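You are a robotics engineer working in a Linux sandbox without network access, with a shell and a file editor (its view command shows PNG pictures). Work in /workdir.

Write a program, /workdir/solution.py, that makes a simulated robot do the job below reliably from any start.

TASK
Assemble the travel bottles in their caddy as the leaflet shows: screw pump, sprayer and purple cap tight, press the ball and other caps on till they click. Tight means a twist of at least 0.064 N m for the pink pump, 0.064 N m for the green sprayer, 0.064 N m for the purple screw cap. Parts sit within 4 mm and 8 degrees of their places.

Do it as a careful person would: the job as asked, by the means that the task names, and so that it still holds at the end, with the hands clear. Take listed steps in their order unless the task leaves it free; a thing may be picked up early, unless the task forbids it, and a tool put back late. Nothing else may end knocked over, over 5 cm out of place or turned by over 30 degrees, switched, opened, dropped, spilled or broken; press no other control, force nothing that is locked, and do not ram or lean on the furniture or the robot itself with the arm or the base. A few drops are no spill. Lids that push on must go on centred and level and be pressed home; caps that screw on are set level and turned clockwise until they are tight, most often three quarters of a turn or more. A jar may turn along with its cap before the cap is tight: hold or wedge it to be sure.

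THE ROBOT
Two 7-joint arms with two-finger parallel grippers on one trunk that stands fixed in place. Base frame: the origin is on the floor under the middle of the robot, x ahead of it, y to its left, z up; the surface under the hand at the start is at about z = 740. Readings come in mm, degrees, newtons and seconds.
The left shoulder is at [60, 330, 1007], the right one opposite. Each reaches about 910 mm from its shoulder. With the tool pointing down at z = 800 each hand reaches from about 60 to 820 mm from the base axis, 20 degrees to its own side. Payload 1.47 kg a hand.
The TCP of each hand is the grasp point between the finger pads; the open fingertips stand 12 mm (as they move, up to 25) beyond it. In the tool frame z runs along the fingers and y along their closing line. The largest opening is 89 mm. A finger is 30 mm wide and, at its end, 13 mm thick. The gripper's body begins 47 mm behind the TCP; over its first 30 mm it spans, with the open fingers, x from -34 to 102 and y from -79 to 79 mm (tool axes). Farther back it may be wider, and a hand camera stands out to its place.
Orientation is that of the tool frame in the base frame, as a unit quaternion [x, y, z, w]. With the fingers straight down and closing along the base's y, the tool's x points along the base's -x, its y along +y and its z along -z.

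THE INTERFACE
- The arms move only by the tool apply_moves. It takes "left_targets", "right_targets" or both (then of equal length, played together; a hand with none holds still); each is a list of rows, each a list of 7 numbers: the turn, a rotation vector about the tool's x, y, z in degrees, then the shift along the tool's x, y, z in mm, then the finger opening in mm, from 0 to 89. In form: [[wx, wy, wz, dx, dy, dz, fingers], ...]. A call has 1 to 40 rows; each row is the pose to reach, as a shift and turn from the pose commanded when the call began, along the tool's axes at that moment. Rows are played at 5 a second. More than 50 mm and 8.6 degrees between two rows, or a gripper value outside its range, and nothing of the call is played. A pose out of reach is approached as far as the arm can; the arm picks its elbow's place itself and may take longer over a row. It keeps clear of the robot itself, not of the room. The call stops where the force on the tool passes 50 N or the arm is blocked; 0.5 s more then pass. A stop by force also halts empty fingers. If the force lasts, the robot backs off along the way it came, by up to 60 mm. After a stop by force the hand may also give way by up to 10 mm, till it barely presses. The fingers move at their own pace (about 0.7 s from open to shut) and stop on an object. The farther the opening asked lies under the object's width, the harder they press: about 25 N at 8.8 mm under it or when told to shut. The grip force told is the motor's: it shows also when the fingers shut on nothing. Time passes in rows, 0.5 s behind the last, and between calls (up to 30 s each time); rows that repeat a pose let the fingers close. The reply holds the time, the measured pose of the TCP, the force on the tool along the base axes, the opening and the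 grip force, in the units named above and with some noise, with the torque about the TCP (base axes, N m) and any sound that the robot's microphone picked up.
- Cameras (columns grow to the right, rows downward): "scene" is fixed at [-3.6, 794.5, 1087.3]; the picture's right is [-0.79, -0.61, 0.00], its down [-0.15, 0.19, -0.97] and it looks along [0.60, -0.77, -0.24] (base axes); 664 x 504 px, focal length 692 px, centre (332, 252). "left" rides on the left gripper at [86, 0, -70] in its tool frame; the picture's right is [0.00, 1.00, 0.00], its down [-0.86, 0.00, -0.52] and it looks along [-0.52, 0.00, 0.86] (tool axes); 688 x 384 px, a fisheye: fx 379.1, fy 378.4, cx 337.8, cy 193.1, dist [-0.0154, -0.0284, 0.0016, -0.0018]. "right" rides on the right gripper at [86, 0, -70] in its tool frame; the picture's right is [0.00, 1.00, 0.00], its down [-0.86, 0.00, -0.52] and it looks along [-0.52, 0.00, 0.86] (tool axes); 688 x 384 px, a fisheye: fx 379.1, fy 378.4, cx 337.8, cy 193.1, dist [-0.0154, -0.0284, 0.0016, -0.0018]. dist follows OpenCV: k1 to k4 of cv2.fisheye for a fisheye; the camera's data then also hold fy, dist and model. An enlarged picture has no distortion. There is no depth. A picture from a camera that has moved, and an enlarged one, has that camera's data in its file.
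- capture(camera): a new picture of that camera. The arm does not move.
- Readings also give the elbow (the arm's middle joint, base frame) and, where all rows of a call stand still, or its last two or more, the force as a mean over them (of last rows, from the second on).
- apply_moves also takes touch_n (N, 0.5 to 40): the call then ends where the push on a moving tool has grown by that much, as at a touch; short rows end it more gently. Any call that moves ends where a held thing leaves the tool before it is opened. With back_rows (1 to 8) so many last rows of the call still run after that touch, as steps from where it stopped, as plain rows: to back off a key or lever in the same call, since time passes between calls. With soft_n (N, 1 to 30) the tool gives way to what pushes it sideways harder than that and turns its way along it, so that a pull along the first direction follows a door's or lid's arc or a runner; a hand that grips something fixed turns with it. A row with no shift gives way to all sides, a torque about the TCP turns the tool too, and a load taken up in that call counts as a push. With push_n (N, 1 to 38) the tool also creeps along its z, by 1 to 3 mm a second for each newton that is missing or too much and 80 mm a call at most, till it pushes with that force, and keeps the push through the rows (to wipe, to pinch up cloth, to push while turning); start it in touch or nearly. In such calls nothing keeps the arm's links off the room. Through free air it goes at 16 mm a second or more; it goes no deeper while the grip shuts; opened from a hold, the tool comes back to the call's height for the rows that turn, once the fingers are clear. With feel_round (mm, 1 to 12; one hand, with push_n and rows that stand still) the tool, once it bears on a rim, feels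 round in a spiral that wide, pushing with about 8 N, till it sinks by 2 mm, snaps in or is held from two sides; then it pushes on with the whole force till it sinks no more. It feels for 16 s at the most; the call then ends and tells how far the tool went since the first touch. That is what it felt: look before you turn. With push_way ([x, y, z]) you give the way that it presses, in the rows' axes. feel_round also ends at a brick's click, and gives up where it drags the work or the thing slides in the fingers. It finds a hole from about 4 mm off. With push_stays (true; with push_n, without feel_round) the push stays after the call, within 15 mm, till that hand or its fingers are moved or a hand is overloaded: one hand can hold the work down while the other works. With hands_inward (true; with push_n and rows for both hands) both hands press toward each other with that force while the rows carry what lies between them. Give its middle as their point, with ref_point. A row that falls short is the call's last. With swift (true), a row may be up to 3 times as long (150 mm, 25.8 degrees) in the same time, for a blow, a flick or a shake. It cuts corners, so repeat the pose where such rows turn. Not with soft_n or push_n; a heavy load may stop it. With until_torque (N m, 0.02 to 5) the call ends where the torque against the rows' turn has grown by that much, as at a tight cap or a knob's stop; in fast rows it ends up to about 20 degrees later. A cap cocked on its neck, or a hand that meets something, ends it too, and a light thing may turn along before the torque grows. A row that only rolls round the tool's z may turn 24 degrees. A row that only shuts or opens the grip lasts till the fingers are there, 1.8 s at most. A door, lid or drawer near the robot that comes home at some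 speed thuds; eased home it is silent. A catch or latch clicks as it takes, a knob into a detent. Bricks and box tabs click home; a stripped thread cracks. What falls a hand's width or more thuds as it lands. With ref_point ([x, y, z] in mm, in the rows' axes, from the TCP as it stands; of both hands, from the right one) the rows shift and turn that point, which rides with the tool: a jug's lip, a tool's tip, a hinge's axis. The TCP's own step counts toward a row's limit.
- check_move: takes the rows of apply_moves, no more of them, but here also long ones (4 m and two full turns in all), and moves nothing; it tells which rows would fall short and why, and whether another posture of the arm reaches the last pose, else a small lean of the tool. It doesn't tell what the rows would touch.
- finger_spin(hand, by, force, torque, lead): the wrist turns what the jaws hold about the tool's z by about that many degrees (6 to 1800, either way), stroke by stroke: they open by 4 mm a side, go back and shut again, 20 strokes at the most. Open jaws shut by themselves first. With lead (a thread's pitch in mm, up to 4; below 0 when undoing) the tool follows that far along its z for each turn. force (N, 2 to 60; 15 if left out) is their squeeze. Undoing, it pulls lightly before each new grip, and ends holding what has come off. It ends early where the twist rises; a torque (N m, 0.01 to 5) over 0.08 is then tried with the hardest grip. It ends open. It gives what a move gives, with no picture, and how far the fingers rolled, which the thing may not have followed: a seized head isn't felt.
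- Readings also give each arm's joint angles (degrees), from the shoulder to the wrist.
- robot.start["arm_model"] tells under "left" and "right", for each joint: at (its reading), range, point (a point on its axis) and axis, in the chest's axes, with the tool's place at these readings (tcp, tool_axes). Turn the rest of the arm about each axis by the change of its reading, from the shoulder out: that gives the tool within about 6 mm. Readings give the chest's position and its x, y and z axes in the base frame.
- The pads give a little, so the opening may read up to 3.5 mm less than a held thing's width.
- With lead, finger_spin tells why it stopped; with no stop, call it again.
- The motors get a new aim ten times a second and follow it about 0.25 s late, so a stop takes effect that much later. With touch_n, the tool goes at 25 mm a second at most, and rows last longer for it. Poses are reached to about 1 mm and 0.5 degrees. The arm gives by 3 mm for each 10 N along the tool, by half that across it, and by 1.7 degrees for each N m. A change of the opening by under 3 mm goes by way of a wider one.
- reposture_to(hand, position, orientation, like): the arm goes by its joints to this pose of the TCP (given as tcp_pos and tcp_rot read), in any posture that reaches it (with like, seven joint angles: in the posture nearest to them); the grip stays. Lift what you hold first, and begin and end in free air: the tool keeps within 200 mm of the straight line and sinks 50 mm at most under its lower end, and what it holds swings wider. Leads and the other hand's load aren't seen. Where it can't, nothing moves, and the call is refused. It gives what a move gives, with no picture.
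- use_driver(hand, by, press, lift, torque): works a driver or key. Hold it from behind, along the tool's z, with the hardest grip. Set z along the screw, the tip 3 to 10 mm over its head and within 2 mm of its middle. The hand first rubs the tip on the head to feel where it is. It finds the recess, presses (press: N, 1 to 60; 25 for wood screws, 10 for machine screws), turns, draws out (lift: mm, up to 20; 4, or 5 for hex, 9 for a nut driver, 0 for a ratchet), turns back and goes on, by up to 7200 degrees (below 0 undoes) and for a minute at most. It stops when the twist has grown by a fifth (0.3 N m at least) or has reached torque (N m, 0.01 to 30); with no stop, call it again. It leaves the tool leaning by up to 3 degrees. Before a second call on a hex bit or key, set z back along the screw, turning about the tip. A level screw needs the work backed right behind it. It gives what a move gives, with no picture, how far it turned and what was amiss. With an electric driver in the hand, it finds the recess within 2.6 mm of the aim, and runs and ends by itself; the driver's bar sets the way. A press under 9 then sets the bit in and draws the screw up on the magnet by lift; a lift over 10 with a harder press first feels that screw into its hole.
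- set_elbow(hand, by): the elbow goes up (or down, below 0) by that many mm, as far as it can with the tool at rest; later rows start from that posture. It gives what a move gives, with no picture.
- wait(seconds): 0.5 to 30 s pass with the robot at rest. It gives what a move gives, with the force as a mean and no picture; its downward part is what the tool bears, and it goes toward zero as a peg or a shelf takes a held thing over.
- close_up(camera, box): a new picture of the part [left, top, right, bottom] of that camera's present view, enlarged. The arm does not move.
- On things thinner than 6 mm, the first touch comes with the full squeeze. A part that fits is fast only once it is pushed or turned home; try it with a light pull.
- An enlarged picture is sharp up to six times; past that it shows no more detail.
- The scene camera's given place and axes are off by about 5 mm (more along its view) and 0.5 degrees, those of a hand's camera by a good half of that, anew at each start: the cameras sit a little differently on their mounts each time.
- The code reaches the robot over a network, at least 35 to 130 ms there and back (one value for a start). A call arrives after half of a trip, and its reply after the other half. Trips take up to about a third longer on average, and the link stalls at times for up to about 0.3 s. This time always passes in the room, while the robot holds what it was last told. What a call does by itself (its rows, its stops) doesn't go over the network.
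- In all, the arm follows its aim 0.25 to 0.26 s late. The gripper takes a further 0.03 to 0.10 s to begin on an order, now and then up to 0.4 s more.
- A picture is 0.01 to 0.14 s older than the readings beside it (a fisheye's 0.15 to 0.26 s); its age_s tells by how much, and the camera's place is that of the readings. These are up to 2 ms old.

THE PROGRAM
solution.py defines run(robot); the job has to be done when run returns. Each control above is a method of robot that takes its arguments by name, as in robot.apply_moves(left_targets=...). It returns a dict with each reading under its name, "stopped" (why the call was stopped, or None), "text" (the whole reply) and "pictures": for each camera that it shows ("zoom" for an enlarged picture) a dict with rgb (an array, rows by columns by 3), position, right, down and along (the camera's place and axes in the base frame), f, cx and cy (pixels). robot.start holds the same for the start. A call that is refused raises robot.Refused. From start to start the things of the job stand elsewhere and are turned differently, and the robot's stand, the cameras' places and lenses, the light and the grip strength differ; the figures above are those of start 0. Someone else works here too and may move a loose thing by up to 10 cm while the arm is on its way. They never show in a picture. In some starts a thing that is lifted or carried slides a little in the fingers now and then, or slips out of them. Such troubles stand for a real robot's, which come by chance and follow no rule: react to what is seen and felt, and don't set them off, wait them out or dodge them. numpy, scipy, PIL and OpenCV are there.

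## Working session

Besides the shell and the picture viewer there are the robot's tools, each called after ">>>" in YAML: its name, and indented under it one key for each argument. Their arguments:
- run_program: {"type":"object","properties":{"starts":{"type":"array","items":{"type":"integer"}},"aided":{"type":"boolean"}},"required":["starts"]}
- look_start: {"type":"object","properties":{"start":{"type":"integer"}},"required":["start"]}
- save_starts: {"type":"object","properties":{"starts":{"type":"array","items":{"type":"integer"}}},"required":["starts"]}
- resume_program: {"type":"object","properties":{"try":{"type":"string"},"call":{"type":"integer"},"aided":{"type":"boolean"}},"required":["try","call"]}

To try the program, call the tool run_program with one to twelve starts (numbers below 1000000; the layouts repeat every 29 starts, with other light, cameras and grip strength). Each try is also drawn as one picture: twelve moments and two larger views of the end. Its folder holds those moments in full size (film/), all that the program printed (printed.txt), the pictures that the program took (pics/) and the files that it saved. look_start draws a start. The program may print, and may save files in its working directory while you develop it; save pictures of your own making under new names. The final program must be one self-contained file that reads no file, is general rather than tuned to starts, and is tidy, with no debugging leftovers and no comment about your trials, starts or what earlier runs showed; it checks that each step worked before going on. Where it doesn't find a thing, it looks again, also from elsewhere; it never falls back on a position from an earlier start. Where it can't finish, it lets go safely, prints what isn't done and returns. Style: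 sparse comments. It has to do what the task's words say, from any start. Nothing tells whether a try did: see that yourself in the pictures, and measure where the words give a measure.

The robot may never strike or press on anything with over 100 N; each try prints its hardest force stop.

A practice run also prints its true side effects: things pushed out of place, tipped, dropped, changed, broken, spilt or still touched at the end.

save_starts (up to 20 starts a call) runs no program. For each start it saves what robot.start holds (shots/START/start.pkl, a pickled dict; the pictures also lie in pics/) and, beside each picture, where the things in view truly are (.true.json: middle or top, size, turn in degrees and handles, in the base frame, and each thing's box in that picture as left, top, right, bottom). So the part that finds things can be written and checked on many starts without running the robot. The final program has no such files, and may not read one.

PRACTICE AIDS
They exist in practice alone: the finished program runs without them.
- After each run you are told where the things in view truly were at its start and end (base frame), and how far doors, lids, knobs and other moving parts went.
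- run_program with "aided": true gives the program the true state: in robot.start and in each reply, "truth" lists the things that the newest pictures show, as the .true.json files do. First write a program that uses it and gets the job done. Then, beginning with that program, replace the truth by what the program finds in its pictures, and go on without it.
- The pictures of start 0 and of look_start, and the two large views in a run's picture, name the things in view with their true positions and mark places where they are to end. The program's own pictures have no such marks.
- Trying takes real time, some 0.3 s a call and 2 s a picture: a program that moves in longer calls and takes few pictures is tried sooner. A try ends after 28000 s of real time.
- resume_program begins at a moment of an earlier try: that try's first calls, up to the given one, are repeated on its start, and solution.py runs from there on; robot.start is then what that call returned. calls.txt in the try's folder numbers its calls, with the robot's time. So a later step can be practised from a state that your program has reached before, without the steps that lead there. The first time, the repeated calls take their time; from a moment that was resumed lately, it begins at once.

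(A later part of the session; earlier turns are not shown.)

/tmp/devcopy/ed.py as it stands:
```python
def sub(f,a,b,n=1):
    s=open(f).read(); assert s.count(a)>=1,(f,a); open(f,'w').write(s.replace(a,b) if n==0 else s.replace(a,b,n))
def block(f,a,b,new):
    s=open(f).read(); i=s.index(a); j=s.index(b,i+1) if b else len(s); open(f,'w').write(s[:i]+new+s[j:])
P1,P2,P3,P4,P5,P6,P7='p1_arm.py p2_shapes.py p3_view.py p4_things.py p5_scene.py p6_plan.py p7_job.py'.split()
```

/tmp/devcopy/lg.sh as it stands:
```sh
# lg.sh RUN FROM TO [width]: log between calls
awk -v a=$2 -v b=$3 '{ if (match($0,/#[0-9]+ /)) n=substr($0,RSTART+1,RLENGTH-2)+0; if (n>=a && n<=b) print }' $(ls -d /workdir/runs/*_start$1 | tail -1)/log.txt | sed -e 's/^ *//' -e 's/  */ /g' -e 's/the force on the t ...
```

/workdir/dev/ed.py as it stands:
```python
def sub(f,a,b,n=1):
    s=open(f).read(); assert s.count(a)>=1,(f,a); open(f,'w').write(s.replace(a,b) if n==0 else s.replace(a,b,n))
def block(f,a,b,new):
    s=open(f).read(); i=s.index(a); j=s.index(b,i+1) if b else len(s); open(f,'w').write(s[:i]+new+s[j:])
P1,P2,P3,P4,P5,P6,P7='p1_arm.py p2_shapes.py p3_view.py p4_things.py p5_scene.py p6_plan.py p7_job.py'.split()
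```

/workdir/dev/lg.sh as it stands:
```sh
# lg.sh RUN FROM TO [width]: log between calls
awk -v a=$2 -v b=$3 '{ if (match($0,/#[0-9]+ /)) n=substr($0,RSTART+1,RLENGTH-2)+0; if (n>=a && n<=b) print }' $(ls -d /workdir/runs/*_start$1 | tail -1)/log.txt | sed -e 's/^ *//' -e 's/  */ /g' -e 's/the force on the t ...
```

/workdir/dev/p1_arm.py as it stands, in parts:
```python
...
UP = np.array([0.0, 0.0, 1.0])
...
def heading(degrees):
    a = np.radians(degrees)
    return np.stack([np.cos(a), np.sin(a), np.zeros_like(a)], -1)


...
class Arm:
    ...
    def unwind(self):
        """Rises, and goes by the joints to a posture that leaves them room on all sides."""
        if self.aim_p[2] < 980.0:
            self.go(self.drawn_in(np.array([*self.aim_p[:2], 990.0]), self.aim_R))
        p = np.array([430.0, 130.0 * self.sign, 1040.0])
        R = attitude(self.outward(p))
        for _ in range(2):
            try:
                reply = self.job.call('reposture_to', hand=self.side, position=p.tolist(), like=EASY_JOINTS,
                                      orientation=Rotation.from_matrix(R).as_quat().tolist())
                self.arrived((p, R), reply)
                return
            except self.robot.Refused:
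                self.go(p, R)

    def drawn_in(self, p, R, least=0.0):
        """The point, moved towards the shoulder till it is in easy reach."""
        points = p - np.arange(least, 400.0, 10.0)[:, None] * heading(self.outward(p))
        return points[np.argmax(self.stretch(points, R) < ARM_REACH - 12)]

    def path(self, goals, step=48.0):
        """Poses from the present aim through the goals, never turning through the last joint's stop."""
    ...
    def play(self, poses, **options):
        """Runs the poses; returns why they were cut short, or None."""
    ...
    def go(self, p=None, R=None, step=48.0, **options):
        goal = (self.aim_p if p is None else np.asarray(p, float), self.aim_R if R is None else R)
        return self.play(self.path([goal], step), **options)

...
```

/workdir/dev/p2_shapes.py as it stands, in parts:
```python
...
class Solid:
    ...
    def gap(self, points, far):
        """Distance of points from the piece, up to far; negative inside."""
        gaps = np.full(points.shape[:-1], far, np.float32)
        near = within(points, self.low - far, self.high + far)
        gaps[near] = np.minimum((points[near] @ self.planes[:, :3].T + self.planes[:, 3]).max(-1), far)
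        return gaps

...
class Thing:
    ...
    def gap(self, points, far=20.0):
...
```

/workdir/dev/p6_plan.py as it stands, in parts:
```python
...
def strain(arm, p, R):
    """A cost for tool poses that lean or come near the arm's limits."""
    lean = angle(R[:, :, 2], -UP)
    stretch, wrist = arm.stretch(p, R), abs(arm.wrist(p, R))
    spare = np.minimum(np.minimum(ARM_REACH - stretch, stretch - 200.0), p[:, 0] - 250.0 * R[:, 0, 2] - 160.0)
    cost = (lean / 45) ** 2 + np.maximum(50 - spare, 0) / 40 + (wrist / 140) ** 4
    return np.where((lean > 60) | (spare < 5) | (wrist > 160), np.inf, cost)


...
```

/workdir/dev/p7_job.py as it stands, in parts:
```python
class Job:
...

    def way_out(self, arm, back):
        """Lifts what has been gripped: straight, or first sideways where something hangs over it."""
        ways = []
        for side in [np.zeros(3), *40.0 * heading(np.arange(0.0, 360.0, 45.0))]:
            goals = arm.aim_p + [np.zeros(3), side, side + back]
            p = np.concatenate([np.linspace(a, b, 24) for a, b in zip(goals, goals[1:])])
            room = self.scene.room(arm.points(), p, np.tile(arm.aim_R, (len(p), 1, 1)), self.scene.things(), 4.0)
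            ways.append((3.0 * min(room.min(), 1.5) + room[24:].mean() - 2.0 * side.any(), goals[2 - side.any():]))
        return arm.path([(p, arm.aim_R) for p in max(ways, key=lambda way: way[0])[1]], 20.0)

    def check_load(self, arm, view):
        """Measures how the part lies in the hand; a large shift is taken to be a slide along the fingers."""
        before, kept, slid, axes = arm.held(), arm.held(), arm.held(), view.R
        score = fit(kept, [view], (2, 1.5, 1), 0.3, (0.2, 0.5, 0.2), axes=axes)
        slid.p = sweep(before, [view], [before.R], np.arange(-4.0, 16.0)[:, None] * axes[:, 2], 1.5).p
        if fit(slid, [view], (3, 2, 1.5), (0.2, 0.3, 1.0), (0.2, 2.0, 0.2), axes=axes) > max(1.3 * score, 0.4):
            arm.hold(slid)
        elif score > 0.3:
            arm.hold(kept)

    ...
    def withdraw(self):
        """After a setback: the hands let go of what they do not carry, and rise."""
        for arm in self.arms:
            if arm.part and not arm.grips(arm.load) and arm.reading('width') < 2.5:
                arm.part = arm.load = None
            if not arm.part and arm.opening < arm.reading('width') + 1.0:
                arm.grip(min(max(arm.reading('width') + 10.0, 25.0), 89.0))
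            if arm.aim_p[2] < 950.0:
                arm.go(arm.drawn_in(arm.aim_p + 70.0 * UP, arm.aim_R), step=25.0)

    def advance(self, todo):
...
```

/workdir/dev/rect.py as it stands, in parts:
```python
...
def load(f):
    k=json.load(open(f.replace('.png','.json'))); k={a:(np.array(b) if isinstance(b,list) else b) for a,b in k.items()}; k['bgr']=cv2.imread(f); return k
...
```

```bash
cd /workdir/dev; bash lg.sh 242 40 135 190 | head -90
```

```text
#40 l 6 {'touch_n': 12.0} t60 [431.7 272.5 790. ] F [0.1 0.9 0.3] Tz -0.01 w 42.3 g 27.7 j [-28 3 36 148 -4 30 -52] 
#41 l 1 t60 [431.7 272.7 790. ] F [-0.6 -0.3 0.3] Tz 0.02 w 51.4 g 0.0 j [-28 3 36 148 -4 29 -52] 
#42 l 3 t62 [433.3 274.4 861.3] F [ 0.8 0.5 -0.1] Tz -0.02 w 51.4 g 0.1 j [-30 -10 39 145 9 44 -63] 
> check_caddy (v44)
fit caddy [44] like 0.49 moved [ 0.1 -1.2 0. ] p[431.8 271.3 747.2] tilt 0.0 az -64 ERR[-1.2 0.3 -0.8] truetilt 0
= drag True cpu 0.5
= steady_caddy True cpu 0.6
> steady_caddy
= steady_caddy False cpu 0.0
> fetch (pink bottle,green bottle,purple bottle)
> plan pink bottle
= plan (0.80,152,(right,right)) cpu 0.3
> study pink bottle right
> examine right pink bottle 
> route left [ 313.4 570.2 1060. ] yaw43/lean0
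#46 l 12 t67 [ 313.2 571.1 1060.8] F [-0.6 0.2 0.3] Tz 0.04 w 51.4 g 0.0 j [-64 -26 16 126 8 80 -7] 
> route right [279. 202.4 916.1] yaw71/lean15
#48 r 19 t72 [280.5 203.3 915.7] F [ 0. 0.5 -0.5] Tz 0.01 w 89.2 g 0.2 j [35 28 33 94 0 63 -5] 
> route right [236.2 181.5 916.1] yaw116/lean15
#51 check ['right hand would fall short: row 6 (row 6: the arm would meet the other arm; short by 0.0 mm and 4.0 degrees; no clear posture reaches the last pose from here; it does with the t
#52 check ['right hand would fall short: row 8, 9, 10 (row 8: the arm would meet the other arm; short by 0.0 mm and 7.0 degrees; no clear posture reaches the last pose from here; it does wit
#53 check ['right hand would fall short: row 12 (row 12: the arm would meet the other arm; short by 7.0 mm and 0.0 degrees; no clear posture reaches the last pose from here; it does with the
#54 check ['right hand would fall short: row 13, 14 (row 13: the arm would meet the other arm; short by 15.0 mm and 0.0 degrees; no clear posture reaches the last pose from here; it does wit
#55 check ['right hand would fall short: row 18 (row 18: the arm would meet the other arm; short by 15.0 mm and 0.0 degrees; no clear posture reaches the last pose from here; it does with th
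#56 r 2 t75 [281.1 204.4 989.3] F [-0.8 0.6 0. ] Tz 0.0 w 89.2 g 0.1 j [35 26 34 85 1 74 -4] 
#57 REPOSTURE right t78 [ 429.8 -129.7 1039. ] [-78 28 120 116 -24 79 21] [127.4, -432.8, 1278.5] []
#58 check ['right hand would fall short: row 11 (row 11: the arm would meet the other arm; short by 5.0 mm and 1.0 degrees; no clear posture reaches the last pose from here; it does with the
#59 check ['right hand would fall short: row 10, 11, 12 (row 10: the arm would meet the other arm; short by 9.0 mm and 1.0 degrees; no clear posture reaches the last pose from here; it does 
#60 check ['right hand would fall short: row 13 (row 13: the arm would meet the other arm; short by 15.0 mm and 0.0 degrees; no clear posture reaches the last pose from here; it does with th
#61 check ['right hand would fall short: row 13, 14 (row 13: the arm would meet the other arm; short by 19.0 mm and 0.0 degrees; no clear posture reaches the last pose from here; it does wit
#62 check ['right hand would fall short: row 20 (row 20: the arm would meet the other arm; short by 26.0 mm and 0.0 degrees; no clear posture reaches the last pose from here; it does with th
!! TROUBLE the right arm finds no clear way
> route right [247.2 213.3 920.6] yaw138/lean0
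#63 check ['right hand would fall short: row 11 (row 11: the arm would meet the other arm; short by 35.0 mm and 6.0 degrees; no clear posture reaches the last pose from here; it does with th
#64 check ['right hand would fall short: row 11, 12, 13 (row 11: the arm would meet the other arm; short by 37.0 mm and 7.0 degrees; no clear posture reaches the last pose from here; it does
#65 check ['right hand would fall short: row 13, 14 (row 13: the arm would meet the other arm; short by 38.0 mm and 0.0 degrees; no clear posture reaches the last pose from here; it does wit
#66 check ['right hand would fall short: row 11, 12, 13, 14, 15 (row 11: the arm would meet the other arm; short by 0.0 mm and 16.0 degrees; no clear posture reaches the last pose from here;
#67 check ['right hand would fall short: row 19, 20, 21 (row 19: the arm would meet the other arm; short by 41.0 mm and 0.0 degrees; no clear posture reaches the last pose from here; it does
#68 REPOSTURE right t81 [ 429.3 -129.6 1040.2] [-78 28 120 116 -24 80 21] [128.0, -431.1, 1279.8] []
#69 check ['right hand would fall short: row 11 (row 11: the arm would meet the other arm; short by 35.0 mm and 6.0 degrees; no clear posture reaches the last pose from here; it does with th
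#70 check ['right hand would fall short: row 11, 12, 13 (row 11: the arm would meet the other arm; short by 37.0 mm and 7.0 degrees; no clear posture reaches the last pose from here; it does
#71 check ['right hand would fall short: row 13, 14 (row 13: the arm would meet the other arm; short by 38.0 mm and 0.0 degrees; no clear posture reaches the last pose from here; it does wit
#72 check ['right hand would fall short: row 11, 12, 13, 14, 15 (row 11: the arm would meet the other arm; short by 0.0 mm and 16.0 degrees; no clear posture reaches the last pose from here;
#73 check ['right hand would fall short: row 19, 20, 21 (row 19: the arm would meet the other arm; short by 40.0 mm and 0.0 degrees; no clear posture reaches the last pose from here; it does
!! TROUBLE the right arm finds no clear way
> route right [232.5 243.6 916.1] yaw116/lean15
#74 check ['right hand would fall short: row 12 (row 12: the arm would meet the other arm; short by 38.0 mm and 5.0 degrees; no clear posture reaches the last pose from here; it does with th
#75 check ['right hand would fall short: row 11, 12, 13 (row 11: the arm would meet the other arm; short by 31.0 mm and 4.0 degrees; no clear posture reaches the last pose from here; it does
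#76 check ['right hand would fall short: row 10, 11, 12, 13 (row 10: the arm would meet the other arm; short by 40.0 mm and 5.0 degrees; no clear posture reaches the last pose from here; it 
#77 check ['right hand would fall short: row 11, 12, 13, 14, 15 (row 11: the arm would meet the other arm; short by 33.0 mm and 4.0 degrees; no clear posture reaches the last pose from here;
#78 check ['right hand would fall short: row 15, 16, 17, 18, 19, 20, 21 (row 15: the arm would meet the other arm; short by 0.0 mm and 9.0 degrees; no clear posture reaches the last pose fro
#79 REPOSTURE right t82 [ 429.4 -129.7 1040.1] [-78 28 120 116 -24 80 21] [128.0, -431.1, 1279.8] []
#80 check ['right hand would fall short: row 12 (row 12: the arm would meet the other arm; short by 38.0 mm and 5.0 degrees; no clear posture reaches the last pose from here; it does with th
#81 check ['right hand would fall short: row 11, 12, 13 (row 11: the arm would meet the other arm; short by 31.0 mm and 4.0 degrees; no clear posture reaches the last pose from here; it does
#82 check ['right hand would fall short: row 10, 11, 12, 13 (row 10: the arm would meet the other arm; short by 40.0 mm and 5.0 degrees; no clear posture reaches the last pose from here; it 
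#83 check ['right hand would fall short: row 11, 12, 13, 14, 15 (row 11: the arm would meet the other arm; short by 33.0 mm and 4.0 degrees; no clear posture reaches the last pose from here;
#84 check ['right hand would fall short: row 15, 16, 17, 18, 19, 20, 21 (row 15: the arm would meet the other arm; short by 0.0 mm and 9.0 degrees; no clear posture reaches the last pose fro
!! TROUBLE the right arm finds no clear way
> route right [261.9 183.1 916.1] yaw-19/lean15
#86 r 9 t85 [263.1 182.7 917.2] F [ 0.8 -0.2 -0.4] Tz 0.0 w 89.2 g 0.0 j [-66 -20 126 112 36 53 60] 
= examine (v50,v88) cpu 0.5
> check_loose (v50,v88) pink bottle
fit pink bottle [50, 88] like 0.56 moved [-0.8 -1.8 1.2] p[246.1 211.6 748.6] tilt 0.6 az 10 ERR[-0.6 -1.4 0.6] truetilt 0
fit pink bottle [50, 88] like 0.56 moved [0.1 0. 0.5] p[246.5 211.6 747.7] tilt 0.0 az 2 ERR[-0.5 -1.4 -0.3] truetilt 0
> plan pink bottle
= plan (0.80,152,(right,right)) cpu 0.2
> put_on pink bottle (0.80,152,(right,right))
> examine right pink bottle 
> route right [424.8 262.7 875.8] yaw-5/lean30
#92 r 6 t90 [424.7 262.7 877.9] F [ 0.4 -0.7 0.1] Tz 0.0 w 89.2 g 0.1 j [-102 -44 143 82 63 57 24] 
#95 ELBOW right [172.7, -136.7, 1201.7] [-118 -39 167 84 45 48 30] []
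#96 r 3 t94 [425.3 263.2 987.1] F [ 0.6 -0.1 0.8] Tz 0.02 w 89.2 g 0.1 j [-107 -36 149 75 49 64 35] 
#97 REPOSTURE right t96 [ 429.8 -130. 1039.5] [-79 27 120 116 -24 79 20] [124.9, -430.2, 1280.4] []
> route right [389.9 295. 888.8] yaw40/lean15
#99 r 12 t100 [391.8 294.8 888. ] F [-0.3 -0.1 -0.2] Tz -0.02 w 89.2 g 0.0 j [-87 -51 132 74 44 57 1] 
= examine (v94,v101) cpu 0.2
> check_caddy (v94,v101) pink
fit caddy [94, 101] like 0.49 moved [-0.3 -1.8 0. ] p[431.5 269.6 747.2] tilt 0.0 az -64 ERR[-1.5 -1.4 -0.8] truetilt 0
> take pink bottle (0.80,152,(right,right))
#102 ELBOW right [135.7, -108.5, 1192.5] [-104 -42 161 76 17 49 13] []
#103 r 3 t104 [388.5 294.4 988.3] F [-0.1 -0.3 -0.1] Tz -0.01 w 43.1 g 0.0 j [-99 -40 149 66 23 64 12] 
#104 REPOSTURE right t106 [ 430.2 -130.1 1039.5] [-79 27 120 116 -23 79 20] [125.3, -430.7, 1280.3] []
> route right [243.7 203.7 860.9] yaw71/lean20
#106 r 11 t109 [245.2 204.6 860.2] F [0.6 0.1 1.4] Tz 0.0 w 43.1 g 0.1 j [-59 -24 129 122 40 27 -28] 
> check_loose (v108) pink bottle
fit pink bottle [108] like 0.45 moved [ 0.8 0.2 -0. ] p[247.2 211.9 747.7] tilt 0.0 az 2 ERR[ 0.2 -1.1 -0.3] truetilt 0
#109 r 1 t111 [244.6 204.3 835.3] F [ 0. 1.2 -0.2] Tz 0.0 w 43.1 g 0.0 j [-62 -27 134 122 45 24 -32] 
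> close_on right pink bottle [244.5 204. 805.9] yaw71/lean20
#110 r 1 {'touch_n': 4.0} t112 [243.9 202.2 804.9] F [0.5 0.8 0.3] Tz 0.02 w 43.1 g 0.0 j [-67 -30 140 122 50 21 -36] 
#111 r 2 t113 [243.9 204.4 806.4] F [-0.9 -0.1 -0.2] Tz 0.0 w 43.1 g 0.0 j [-67 -30 140 121 49 21 -36] 
```

```bash
cd /workdir/dev; bash lg.sh 242 360 400 190
```

```text
#360 r 6 t430 [ 532.6 -135.5 883.6] F [-0.6 0.4 -0.6] Tz -0.01 w 43.6 g 0.0 j [-35 25 57 113 -8 54 21] 
= examine (v358,v362) cpu 0.2
> check_loose (v358,v362) green sprayer
fit green sprayer [358, 362] like 0.61 moved [0.6 0.3 1. ] p[ 523.1 -102.8 760.2] tilt 88.8 az 174 ERR[-0.4 -1.4 0. ] truetilt 90
> plan green sprayer
> relay green sprayer True
> best_shelf green sprayer green sprayer True
= best_shelf (green sprayer,(left,left)) cpu 4.5
> route right [ 300. -600. 1060.] yaw-48/lean0
#365 r 14 t440 [ 302.4 -601.4 1060. ] F [-0.8 0.3 0.2] Tz 0.03 w 43.6 g 0.0 j [-77 -25 23 124 10 80 -9] 
> take green sprayer (1.05,630,(left,left))
> route left [ 524.7 -103. 832.5] yaw-6/lean1
#369 l 18 t445 [ 527.1 -103. 868.6] F [ 0.4 -0.6 1.1] Tz -0.03 w 34.6 g 0.0 j [ 21 43 31 78 -21 66 48] 
#370 l 2 t446 [ 526.6 -102.8 834.5] F [ 0.4 -0.2 -0.3] Tz -0.03 w 34.6 g 0.1 j [ 22 45 30 80 -22 62 49] 
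> check_loose (v372) green sprayer
fit green sprayer [372] like 0.54 moved [ 1.1 0.8 -0. ] p[ 524.2 -102. 760.2] tilt 88.8 az 174 ERR[ 0.7 -0.7 0. ] truetilt 90
#373 l 1 t449 [ 526.4 -103.5 806.1] F [0.4 0.5 0.7] Tz -0.03 w 34.6 g 0.1 j [ 23 47 28 81 -23 59 50] 
> close_on left green sprayer [ 525.8 -102.2 777.5] yaw-6/lean1
#374 l 1 {'touch_n': 4.0} t450 [ 524.9 -101.5 776.6] F [-0.4 0.3 0.6] Tz -0.01 w 34.6 g 0.0 j [ 23 49 28 82 -24 56 50] 
#375 l 2 t452 [ 525.3 -101.4 775.6] F [-0.3 -0.1 0.4] Tz 0.03 w 34.6 g 0.1 j [ 23 49 27 82 -24 56 50] 
#376 l 2 t453 [ 525. -102.6 776.6] F [-0.2 -0.6 0.2] Tz -0.02 w 34.6 g 0.2 j [ 23 49 27 82 -24 56 50] 
#377 l 2 t454 [ 526.2 -101.4 776.5] F [0.3 0.1 0.4] Tz -0.03 w 34.6 g 0.0 j [ 23 49 27 82 -24 56 50] 
#378 l 2 t455 [ 526.1 -101.5 776.5] F [-0.8 -0.9 0.8] Tz 0.0 w 34.6 g 0.0 j [ 23 49 27 82 -24 56 50] 
#379 l 2 t456 [ 526.1 -101.5 776.5] F [-0.1 0.1 0.2] Tz -0.04 w 34.6 g 0.0 j [ 23 49 27 82 -24 56 50] 
#380 l 1 t457 [ 525. -101.3 776.7] F [-0.5 0.2 0. ] Tz -0.01 w 24.4 g 27.9 j [ 23 49 27 82 -24 56 50] 
#381 l 1 t458 [ 525.6 -102.1 782.9] F [-0.2 -0.7 -0.1] Tz -0.03 w 24.4 g 27.9 j [ 23 49 28 81 -24 57 49] 
> way_out left [-0. -0. 25.]
= way_out (([ 525.5 -102.1 795.8],yaw-6/lean1),([ 525.5 -102.1 808.3],yaw-6/lean1)) cpu 0.1
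#382 l 2 {'touch_n': 2.5} t460 [ 525.2 -100.9 808. ] F [ 0.5 0.2 -0.1] Tz 0.01 w 24.4 g 27.8 j [ 21 47 30 81 -24 60 50] 
= take left cpu 0.2
> put_down left green sprayer
> bring left green sprayer 25.00
#383 ELBOW left [271.9, 204.9, 1178.5] [ 25 45 24 82 -19 58 47] []
#385 ELBOW left [256.2, 195.6, 1181.5] [ 31 44 15 82 -11 57 43] []
> route left [324.7 -28.8 807.2] yaw-90/lean0
#386 l 4 t464 [ 524.6 -101.1 988.9] F [0.7 0. 1.5] Tz 0.05 w 24.4 g 27.6 j [32 36 16 64 -9 82 41] ['heard: thud']
#387 REPOSTURE left t467 [ 430.3 130.6 1039.8] [-79 28 120 116 -24 79 21] [129.7, 431.4, 1277.8] []
#389 l 9 t469 [396.4 23.1 821.9] F [ 0.3 -0.2 -0.4] Tz -0.02 w 24.4 g 27.4 j [-26 31 71 128 -40 49 -13] 
#390 l 9 t472 [323.1 -29.4 806.7] F [0.3 0.3 0. ] Tz 0.0 w 24.4 g 28.1 j [-16 32 71 130 -43 47 -6] 
> check_load left v392
fit green sprayer [392] like 0.53 moved [-0.8 -0. -0.1] p[322.6 -29. 789.9] tilt 90.0 az 90 ERR[-0.4 -0.5 -2.1] truetilt 98
fit green sprayer [392] like 0.53 moved [-0.8 0. -1.2] p[322.6 -28.9 789.9] tilt 90.3 az 90 ERR[-0.4 -0.4 -2.1] truetilt 98
= bring v392 cpu 0.8
#393 l 1 {'touch_n': 3.0} t475 [324.5 -29.7 780.6] F [-1.3 -0.1 -0.3] Tz -0.02 w 24.4 g 27.9 j [-11 34 65 130 -47 44 -3] 
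#394 l 14 {'push_n': 2.5} t478 [324.4 -29.8 777.7] F [-0.5 0.3 3.4] Tz 0.0 w 24.4 g 27.7 j [-10 35 64 130 -47 44 -3] 
> release left green sprayer
#395 l 1 t479 [324.4 -28.7 777.5] F [-0.6 0. 1. ] Tz -0.01 w 34.2 g 0.1 j [-11 34 64 130 -47 44 -3] 
#396 l 3 t480 [323.3 -28.6 827.3] F [ 0.4 0.5 -0.4] Tz -0.02 w 34.2 g 0.1 j [-19 29 75 130 -39 49 -8] 
= relay True cpu 6.0
= fetch None cpu 6.9
> fetch (green sprayer)
> plan green sprayer
= plan (4.76,240,(left,left)) cpu 0.7
> study green sprayer left
> examine left green sprayer 
> route left [297.4 -45.2 886.6] yaw-98/lean15
#398 l 3 t482 [298. -43.1 884.4] F [ 1.6 1.4 -0.1] Tz 0.0 w 34.2 g 0.0 j [-14 19 82 126 -39 62 -8] 
> route left [357.7 -29.9 886.6] yaw-76/lean15
```

```bash
cd /workdir/dev; cp -r bak/v30 bak/v30b 2>/dev/null; python3 - <<'E'
from ed import *
block(P7,"    def way_out(self, arm, back):","    def check_load",'''    def way_out(self, arm, back):
        """Lifts the hand: straight, or first sideways where something hangs over it or its load."""
        scene, points, ways = self.scene, arm.points(), []
        things = [t for t in scene.things() if t.gap(arm.aim_p + points @ arm.aim_R.T).min() > -2.5]
        for side in [np.zeros(3), *(far * h for far in (40.0, 75.0) for h in heading(np.arange(0.0, 360.0, 45.0)))]:
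            goals = arm.aim_p + [np.zeros(3), side, side + back, side + back + 50.0 * UP]
            p = np.concatenate([np.linspace(a, b, 24) for a, b in zip(goals, goals[1:])])
            room = scene.room(points, p, np.tile(arm.aim_R, (len(p), 1, 1)), things, 4.0)
            merit = 3.0 * min(room[24:].min(), 1.5) + 3.0 * min(room[:24].min() - min(room[0], 1.5), 0.0) + room[24:].mean()
            ways.append((merit - np.linalg.norm(side) / 20, goals[2 - side.any():3]))
        return arm.path([(p, arm.aim_R) for p in max(ways, key=lambda way: way[0])[1]], 20.0)

    def rise(self, arm):
        if arm.aim_p[2] < 950.0:
            arm.play(self.way_out(arm, arm.drawn_in(arm.aim_p + 70.0 * UP, arm.aim_R) - arm.aim_p))

''')
sub(P7,'''            if arm.aim_p[2] < 950.0:
                arm.go(arm.drawn_in(arm.aim_p + 70.0 * UP, arm.aim_R), step=25.0)
''','''            self.rise(arm)
''')
sub(P1,'''        if self.aim_p[2] < 980.0:
''','''        self.job.rise(self)
        if self.aim_p[2] < 980.0:
''')
sub(P6,'''    cost = (lean / 45) ** 2 + np.maximum(50 - spare, 0) / 40 + (wrist / 140) ** 4
''','''    across = np.linalg.norm((p - 150.0 * R[:, :, 2] - arm.shoulder * [1, -1, 1])[:, :2], axis=1)
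    cost = (lean / 45) ** 2 + np.maximum(50 - spare, 0) / 40 + (wrist / 140) ** 4 + np.maximum(280 - across, 0) / 60
''')
E
for s in 235 236 243 247; do echo == $s; grep -n -B22 "TROUBLE.*met something" /workdir/runs/031_start$s/log.txt | grep -v "^.*- *#\|route" | sed 's/  */ /g' | cut -c1-170; done
```

```text
== 235
557- = way_out (([515.6 61.4 795.1],yaw-45/lean59),([515.6 61.4 807.6],yaw-45/lean59)) cpu 0.1
559- = take left cpu 0.2
560- > bring left green sprayer 73.00 
569- > check_load left v406
570- fit green sprayer [406] like 0.34 moved [-1.1 0.1 -0.2] p[367. -65.6 894.6] tilt 0.3 az 83 ERR[-1.1 -1.6 1.1] truetilt 5
571- fit green sprayer [406] like 0.41 moved [-1.4 -0.1 0.4] p[366.7 -64.6 893.5] tilt 0.5 az 83 ERR[-1.3 -0.6 0. ] truetilt 5
572- = bring v406 cpu 0.3
573- > check_caddy (v381,v385,v406) green
574- fit caddy [381, 385, 406] like 0.59 moved [0. 0.2 0. ] p[367.8 -61.9 747.5] tilt 0.0 az -100 ERR[-1.2 -0.9 -0.5] truetilt 0
575- fit green bottle [381, 385, 406] like 0.76 moved [-0. -0. 0.] p[367.7 -62.1 751.5] tilt 0.0 az 0 ERR[-1.3 -0.1 -0.5] truetilt 0
576- > insert left green sprayer
579: !! TROUBLE the green sprayer met something on its way down
== 236
347- > close_on left pink pump [387.4 145.7 778.7] yaw-85/lean59
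351- > way_out left [ 0. 0. 25.]
352- = way_out (([387. 145.6 797.6],yaw-85/lean59),([387. 145.6 810.1],yaw-85/lean59)) cpu 0.1
354- = take left cpu 0.3
355- > bring left pink pump 73.00 
359- > check_load left v255
360- fit pink pump [255] like 0.22 moved [ 0. 0.1 -0.3] p[501.6 55.7 895.6] tilt 0.1 az -152 ERR[ 0.6 -0.3 0.1] truetilt 4
361- fit pink pump [255] like 0.22 moved [0.5 0.3 1. ] p[500.9 55.3 895.3] tilt 1.1 az -152 ERR[-0.2 -0.7 -0.2] truetilt 4
362- = bring v255 cpu 0.4
363- > check_caddy (v236,v240,v255) pink
364- fit caddy [236, 240, 255] like 0.62 moved [ 0.3 -0.1 -0. ] p[505.5 -4.2 747.7] tilt 0.0 az -85 ERR[-0.5 -2.2 -0.3] truetilt 0
365- fit pink bottle [236, 240, 255] like 0.74 moved [ 0.2 0. -0. ] p[500.5 55.1 751.7] tilt 0.0 az 0 ERR[-0.5 -1.9 -0.3] truetilt 0
366- > insert left pink pump
369: !! TROUBLE the pink pump met something on its way down
== 243
315- > close_on left green sprayer [417.5 -7.7 779.5] yaw1/lean59
319- > way_out left [ 0. -0. 25.]
320- = way_out (([416.7 -7.9 797.7],yaw1/lean59),([416.7 -7.9 810.2],yaw1/lean59)) cpu 0.1
322- = take left cpu 0.2
323- > bring left green sprayer 73.00 
326- > check_load left v223
327- fit green sprayer [223] like 0.12 moved [-0. -0. 0.1] p[555.4 162.6 895.8] tilt 0.2 az -139 ERR[0.4 1.7 0.3] truetilt 4
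328- fit green sprayer [223] like 0.28 moved [ 0.7 -1.4 -0.5] p[556.7 161.6 895.9] tilt 0.6 az -139 ERR[1.8 0.6 0.4] truetilt 4
329- = bring v223 cpu 0.3
330- > check_caddy (v205,v209,v223) green
331- fit caddy [205, 209, 223] like 0.60 moved [ 0.3 0.1 -0. ] p[556.4 161.4 747.9] tilt 0.0 az -172 ERR[-0.6 -1.6 -0.1] truetilt 0
332- fit green bottle [205, 209, 223] like 0.73 moved [-0.1 -0.2 -0. ] p[555.9 160.6 751.9] tilt 0.0 az 0 ERR[-1.1 -1.4 -0.1] truetilt 0
333- > insert left green sprayer
336: !! TROUBLE the green sprayer met something on its way down
--
477- > way_out left [ 0. -0. 25.]
478- = way_out (([459.4 38.1 795.5],yaw45/lean59),([459.4 38.1 808. ],yaw45/lean59)) cpu 0.1
480- = take left cpu 0.2
481- > bring left green sprayer 73.00 
488- > check_load left v332
489- fit green sprayer [332] like 0.13 moved [-0. -0. 0.] p[556.1 161.9 895.3] tilt 0.1 az -139 ERR[1.1 1.9 0.8] truetilt 3
490- fit green sprayer [332] like 0.25 moved [ 0.9 -1.2 -0.2] p[557.2 160.7 895.1] tilt 1.1 az -139 ERR[2.3 0.8 0.6] truetilt 3
491- = bring v332 cpu 0.3
492- > check_caddy (v309,v313,v332) green
493- fit caddy [309, 313, 332] like 0.62 moved [0.1 0. 0. ] p[556.9 161.4 747.9] tilt 0.0 az -171 ERR[-0.1 -1.6 -0.1] truetilt 0
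494- fit green bottle [309, 313, 332] like 0.72 moved [ 0. -0. -0.] p[556.3 160.6 751.9] tilt 0.0 az -0 ERR[-0.7 -1.4 -0.1] truetilt 0
495- > insert left green sprayer
498: !! TROUBLE the green sprayer met something on its way down
--
798- > close_on left pink pump [472.9 26. 777.4] yaw-2/lean59
802- > way_out left [ 0. 0. 25.]
803- = way_out (([472.1 25.6 795.9],yaw-2/lean59),([472.1 25.6 808.4],yaw-2/lean59)) cpu 0.1
805- = take left cpu 0.2
806- > bring left pink pump 73.00 
809- > check_load left v559
810- fit pink pump [559] like 0.13 moved [ 0. -0.1 0.3] p[619.9 166.9 896.4] tilt 0.4 az -121 ERR[1. 1.9 0.9] truetilt 3
811- fit pink pump [559] like 0.28 moved [ 1.7 -0.4 0.8] p[619.1 162.2 889.5] tilt 1.2 az -121 ERR[ 0.2 -2.8 -6. ] truetilt 3
812- = bring v559 cpu 0.5
813- > check_caddy (v541,v545,v559) pink
814- fit caddy [541, 545, 559] like 0.62 moved [ 0.3 0. -0. ] p[561.6 157.9 747.9] tilt 0.0 az -172 ERR[ 0.6 -1.1 -0.1] truetilt 0
815- fit pink bottle [541, 545, 559] like 0.74 moved [-0.1 -0.1 -0. ] p[619.9 166.5 751.9] tilt 0.0 az 0 ERR[-1.1 -1.5 -0.1] truetilt 0
816- > insert left pink pump
819: !! TROUBLE the pink pump met something on its way down
== 247
374- > way_out right [ 0. -0. 25.]
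375- = way_out (([385. -33.6 794.3],yaw90/lean50),([385. -33.6 806.8],yaw90/lean50)) cpu 0.1
377- = take right cpu 0.3
378- > bring right pink pump 73.00 
381- > check_load right v276
382- fit pink pump [276] like 0.21 moved [ 0.1 0.2 -0.1] p[554.8 66.7 893.8] tilt 0.1 az -37 ERR[-0.2 0.7 1.3] truetilt 3
383- fit pink pump [276] like 0.23 moved [ 0.3 0.3 -0. ] p[555.9 66.2 893.2] tilt 1.8 az -37 ERR[1. 0.1 0.7] truetilt 3
384- = bring v276 cpu 0.4
385- > check_caddy (v255,v259,v276) pink
386- fit caddy [255, 259, 276] like 0.59 moved [0. 0.2 0. ] p[569.9 121.9 747.1] tilt 0.0 az 76 ERR[ 0.9 -1.1 -0.9] truetilt 0
387- fit pink bottle [255, 259, 276] like 0.65 moved [ 0.3 -0.1 0. ] p[555.8 63.6 751.1] tilt 0.0 az 0 ERR[ 0.8 -1.4 -0.9] truetilt 0
388- > insert right pink pump
392: !! TROUBLE the pink pump met something on its way down
```

```bash
cd /workdir/dev; for s in 235 236 243 247; do echo == $s; grep -n -B60 "TROUBLE.*met something" /workdir/runs/031_start$s/log.txt | grep "fit .*\(pump\|sprayer\)" | sed 's/  */ /g' | cut -c1-170; done; python3 show.py 3 520 s235 406 s236 255 s243 223 332 559 s247 276
```

```text
== 235
532- fit green sprayer [371, 375] like 0.72 moved [-1.4 1.1 0.2] p[532.4 45.3 761.7] tilt 94.3 az 135 ERR[-1. -0.3 0.2] truetilt 94
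549- fit green sprayer [389] like 0.73 moved [-0.7 0.1 -0. ] p[531.7 45.4 761.7] tilt 94.3 az 135 ERR[-1.7 -0.2 0.2] truetilt 94
570- fit green sprayer [406] like 0.34 moved [-1.1 0.1 -0.2] p[367. -65.6 894.6] tilt 0.3 az 83 ERR[-1.1 -1.6 1.1] truetilt 5
571- fit green sprayer [406] like 0.41 moved [-1.4 -0.1 0.4] p[366.7 -64.6 893.5] tilt 0.5 az 83 ERR[-1.3 -0.6 0. ] truetilt 5
== 236
328- fit pink pump [226, 230] like 0.69 moved [-1.2 -0. 0.4] p[389.6 124.3 760.8] tilt 94.0 az 95 ERR[-0.9 -1.1 -0.8] truetilt 94
345- fit pink pump [244] like 0.70 moved [-0.5 1. -0. ] p[389.1 125.3 760.8] tilt 94.0 az 95 ERR[-1.5 -0.2 -0.8] truetilt 94
360- fit pink pump [255] like 0.22 moved [ 0. 0.1 -0.3] p[501.6 55.7 895.6] tilt 0.1 az -152 ERR[ 0.6 -0.3 0.1] truetilt 4
361- fit pink pump [255] like 0.22 moved [0.5 0.3 1. ] p[500.9 55.3 895.3] tilt 1.1 az -152 ERR[-0.2 -0.7 -0.2] truetilt 4
== 243
296- fit green sprayer [195, 199] like 0.71 moved [-1.3 -1.4 -0.7] p[437.7 -7. 761.5] tilt 93.7 az -179 ERR[-0.8 -0.9 -0.1] truetilt 94
313- fit green sprayer [213] like 0.74 moved [ 0.1 -0.4 -0. ] p[437.8 -7.4 761.5] tilt 93.7 az -179 ERR[-0.7 -1.3 -0.1] truetilt 94
327- fit green sprayer [223] like 0.12 moved [-0. -0. 0.1] p[555.4 162.6 895.8] tilt 0.2 az -139 ERR[0.4 1.7 0.3] truetilt 4
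328- fit green sprayer [223] like 0.28 moved [ 0.7 -1.4 -0.5] p[556.7 161.6 895.9] tilt 0.6 az -139 ERR[1.8 0.6 0.4] truetilt 4
453- fit green sprayer [299, 303] like 0.73 moved [-0.7 -1.7 0.5] p[475.7 55.1 762. ] tilt 94.0 az -135 ERR[ 0.3 -1.3 0.5] truetilt 94
470- fit green sprayer [317] like 0.72 moved [-0.1 -0.3 -0. ] p[475.5 54.8 762. ] tilt 94.0 az -135 ERR[ 0.1 -1.6 0.5] truetilt 94
489- fit green sprayer [332] like 0.13 moved [-0. -0. 0.] p[556.1 161.9 895.3] tilt 0.1 az -139 ERR[1.1 1.9 0.8] truetilt 3
490- fit green sprayer [332] like 0.25 moved [ 0.9 -1.2 -0.2] p[557.2 160.7 895.1] tilt 1.1 az -139 ERR[2.3 0.8 0.6] truetilt 3
759- fit pink pump [523] like 0.66 moved [-0.1 -1.3 -0.4] p[500.4 28.9 793.5] tilt 90.5 az 179 ERR[ 2.9 -1.2 2.6] truetilt 89
779- fit pink pump [531, 535] like 0.71 moved [-3.6 -3. -0. ] p[496.4 25.5 762.3] tilt 94.3 az 178 ERR[-0.1 -1.7 0.7] truetilt 94
796- fit pink pump [549] like 0.69 moved [-0.7 -0.3 -0. ] p[495.7 25.3 762.3] tilt 94.3 az 178 ERR[-0.8 -1.9 0.7] truetilt 94
810- fit pink pump [559] like 0.13 moved [ 0. -0.1 0.3] p[619.9 166.9 896.4] tilt 0.4 az -121 ERR[1. 1.9 0.9] truetilt 3
811- fit pink pump [559] like 0.28 moved [ 1.7 -0.4 0.8] p[619.1 162.2 889.5] tilt 1.2 az -121 ERR[ 0.2 -2.8 -6. ] truetilt 3
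== 247
348- fit pink pump [245, 249] like 0.73 moved [ 0.6 -5.3 1.1] p[384.3 -9.4 764. ] tilt 105.1 az -90 ERR[ 0.3 -1.1 0.4] truetilt 105
365- fit pink pump [263] like 0.69 moved [ 0.6 -0. -0. ] p[384.9 -9.4 764. ] tilt 105.1 az -90 ERR[ 0.9 -1.1 0.4] truetilt 105
382- fit pink pump [276] like 0.21 moved [ 0.1 0.2 -0.1] p[554.8 66.7 893.8] tilt 0.1 az -37 ERR[-0.2 0.7 1.3] truetilt 3
383- fit pink pump [276] like 0.23 moved [ 0.3 0.3 -0. ] p[555.9 66.2 893.2] tilt 1.8 az -37 ERR[1. 0.1 0.7] truetilt 3
```

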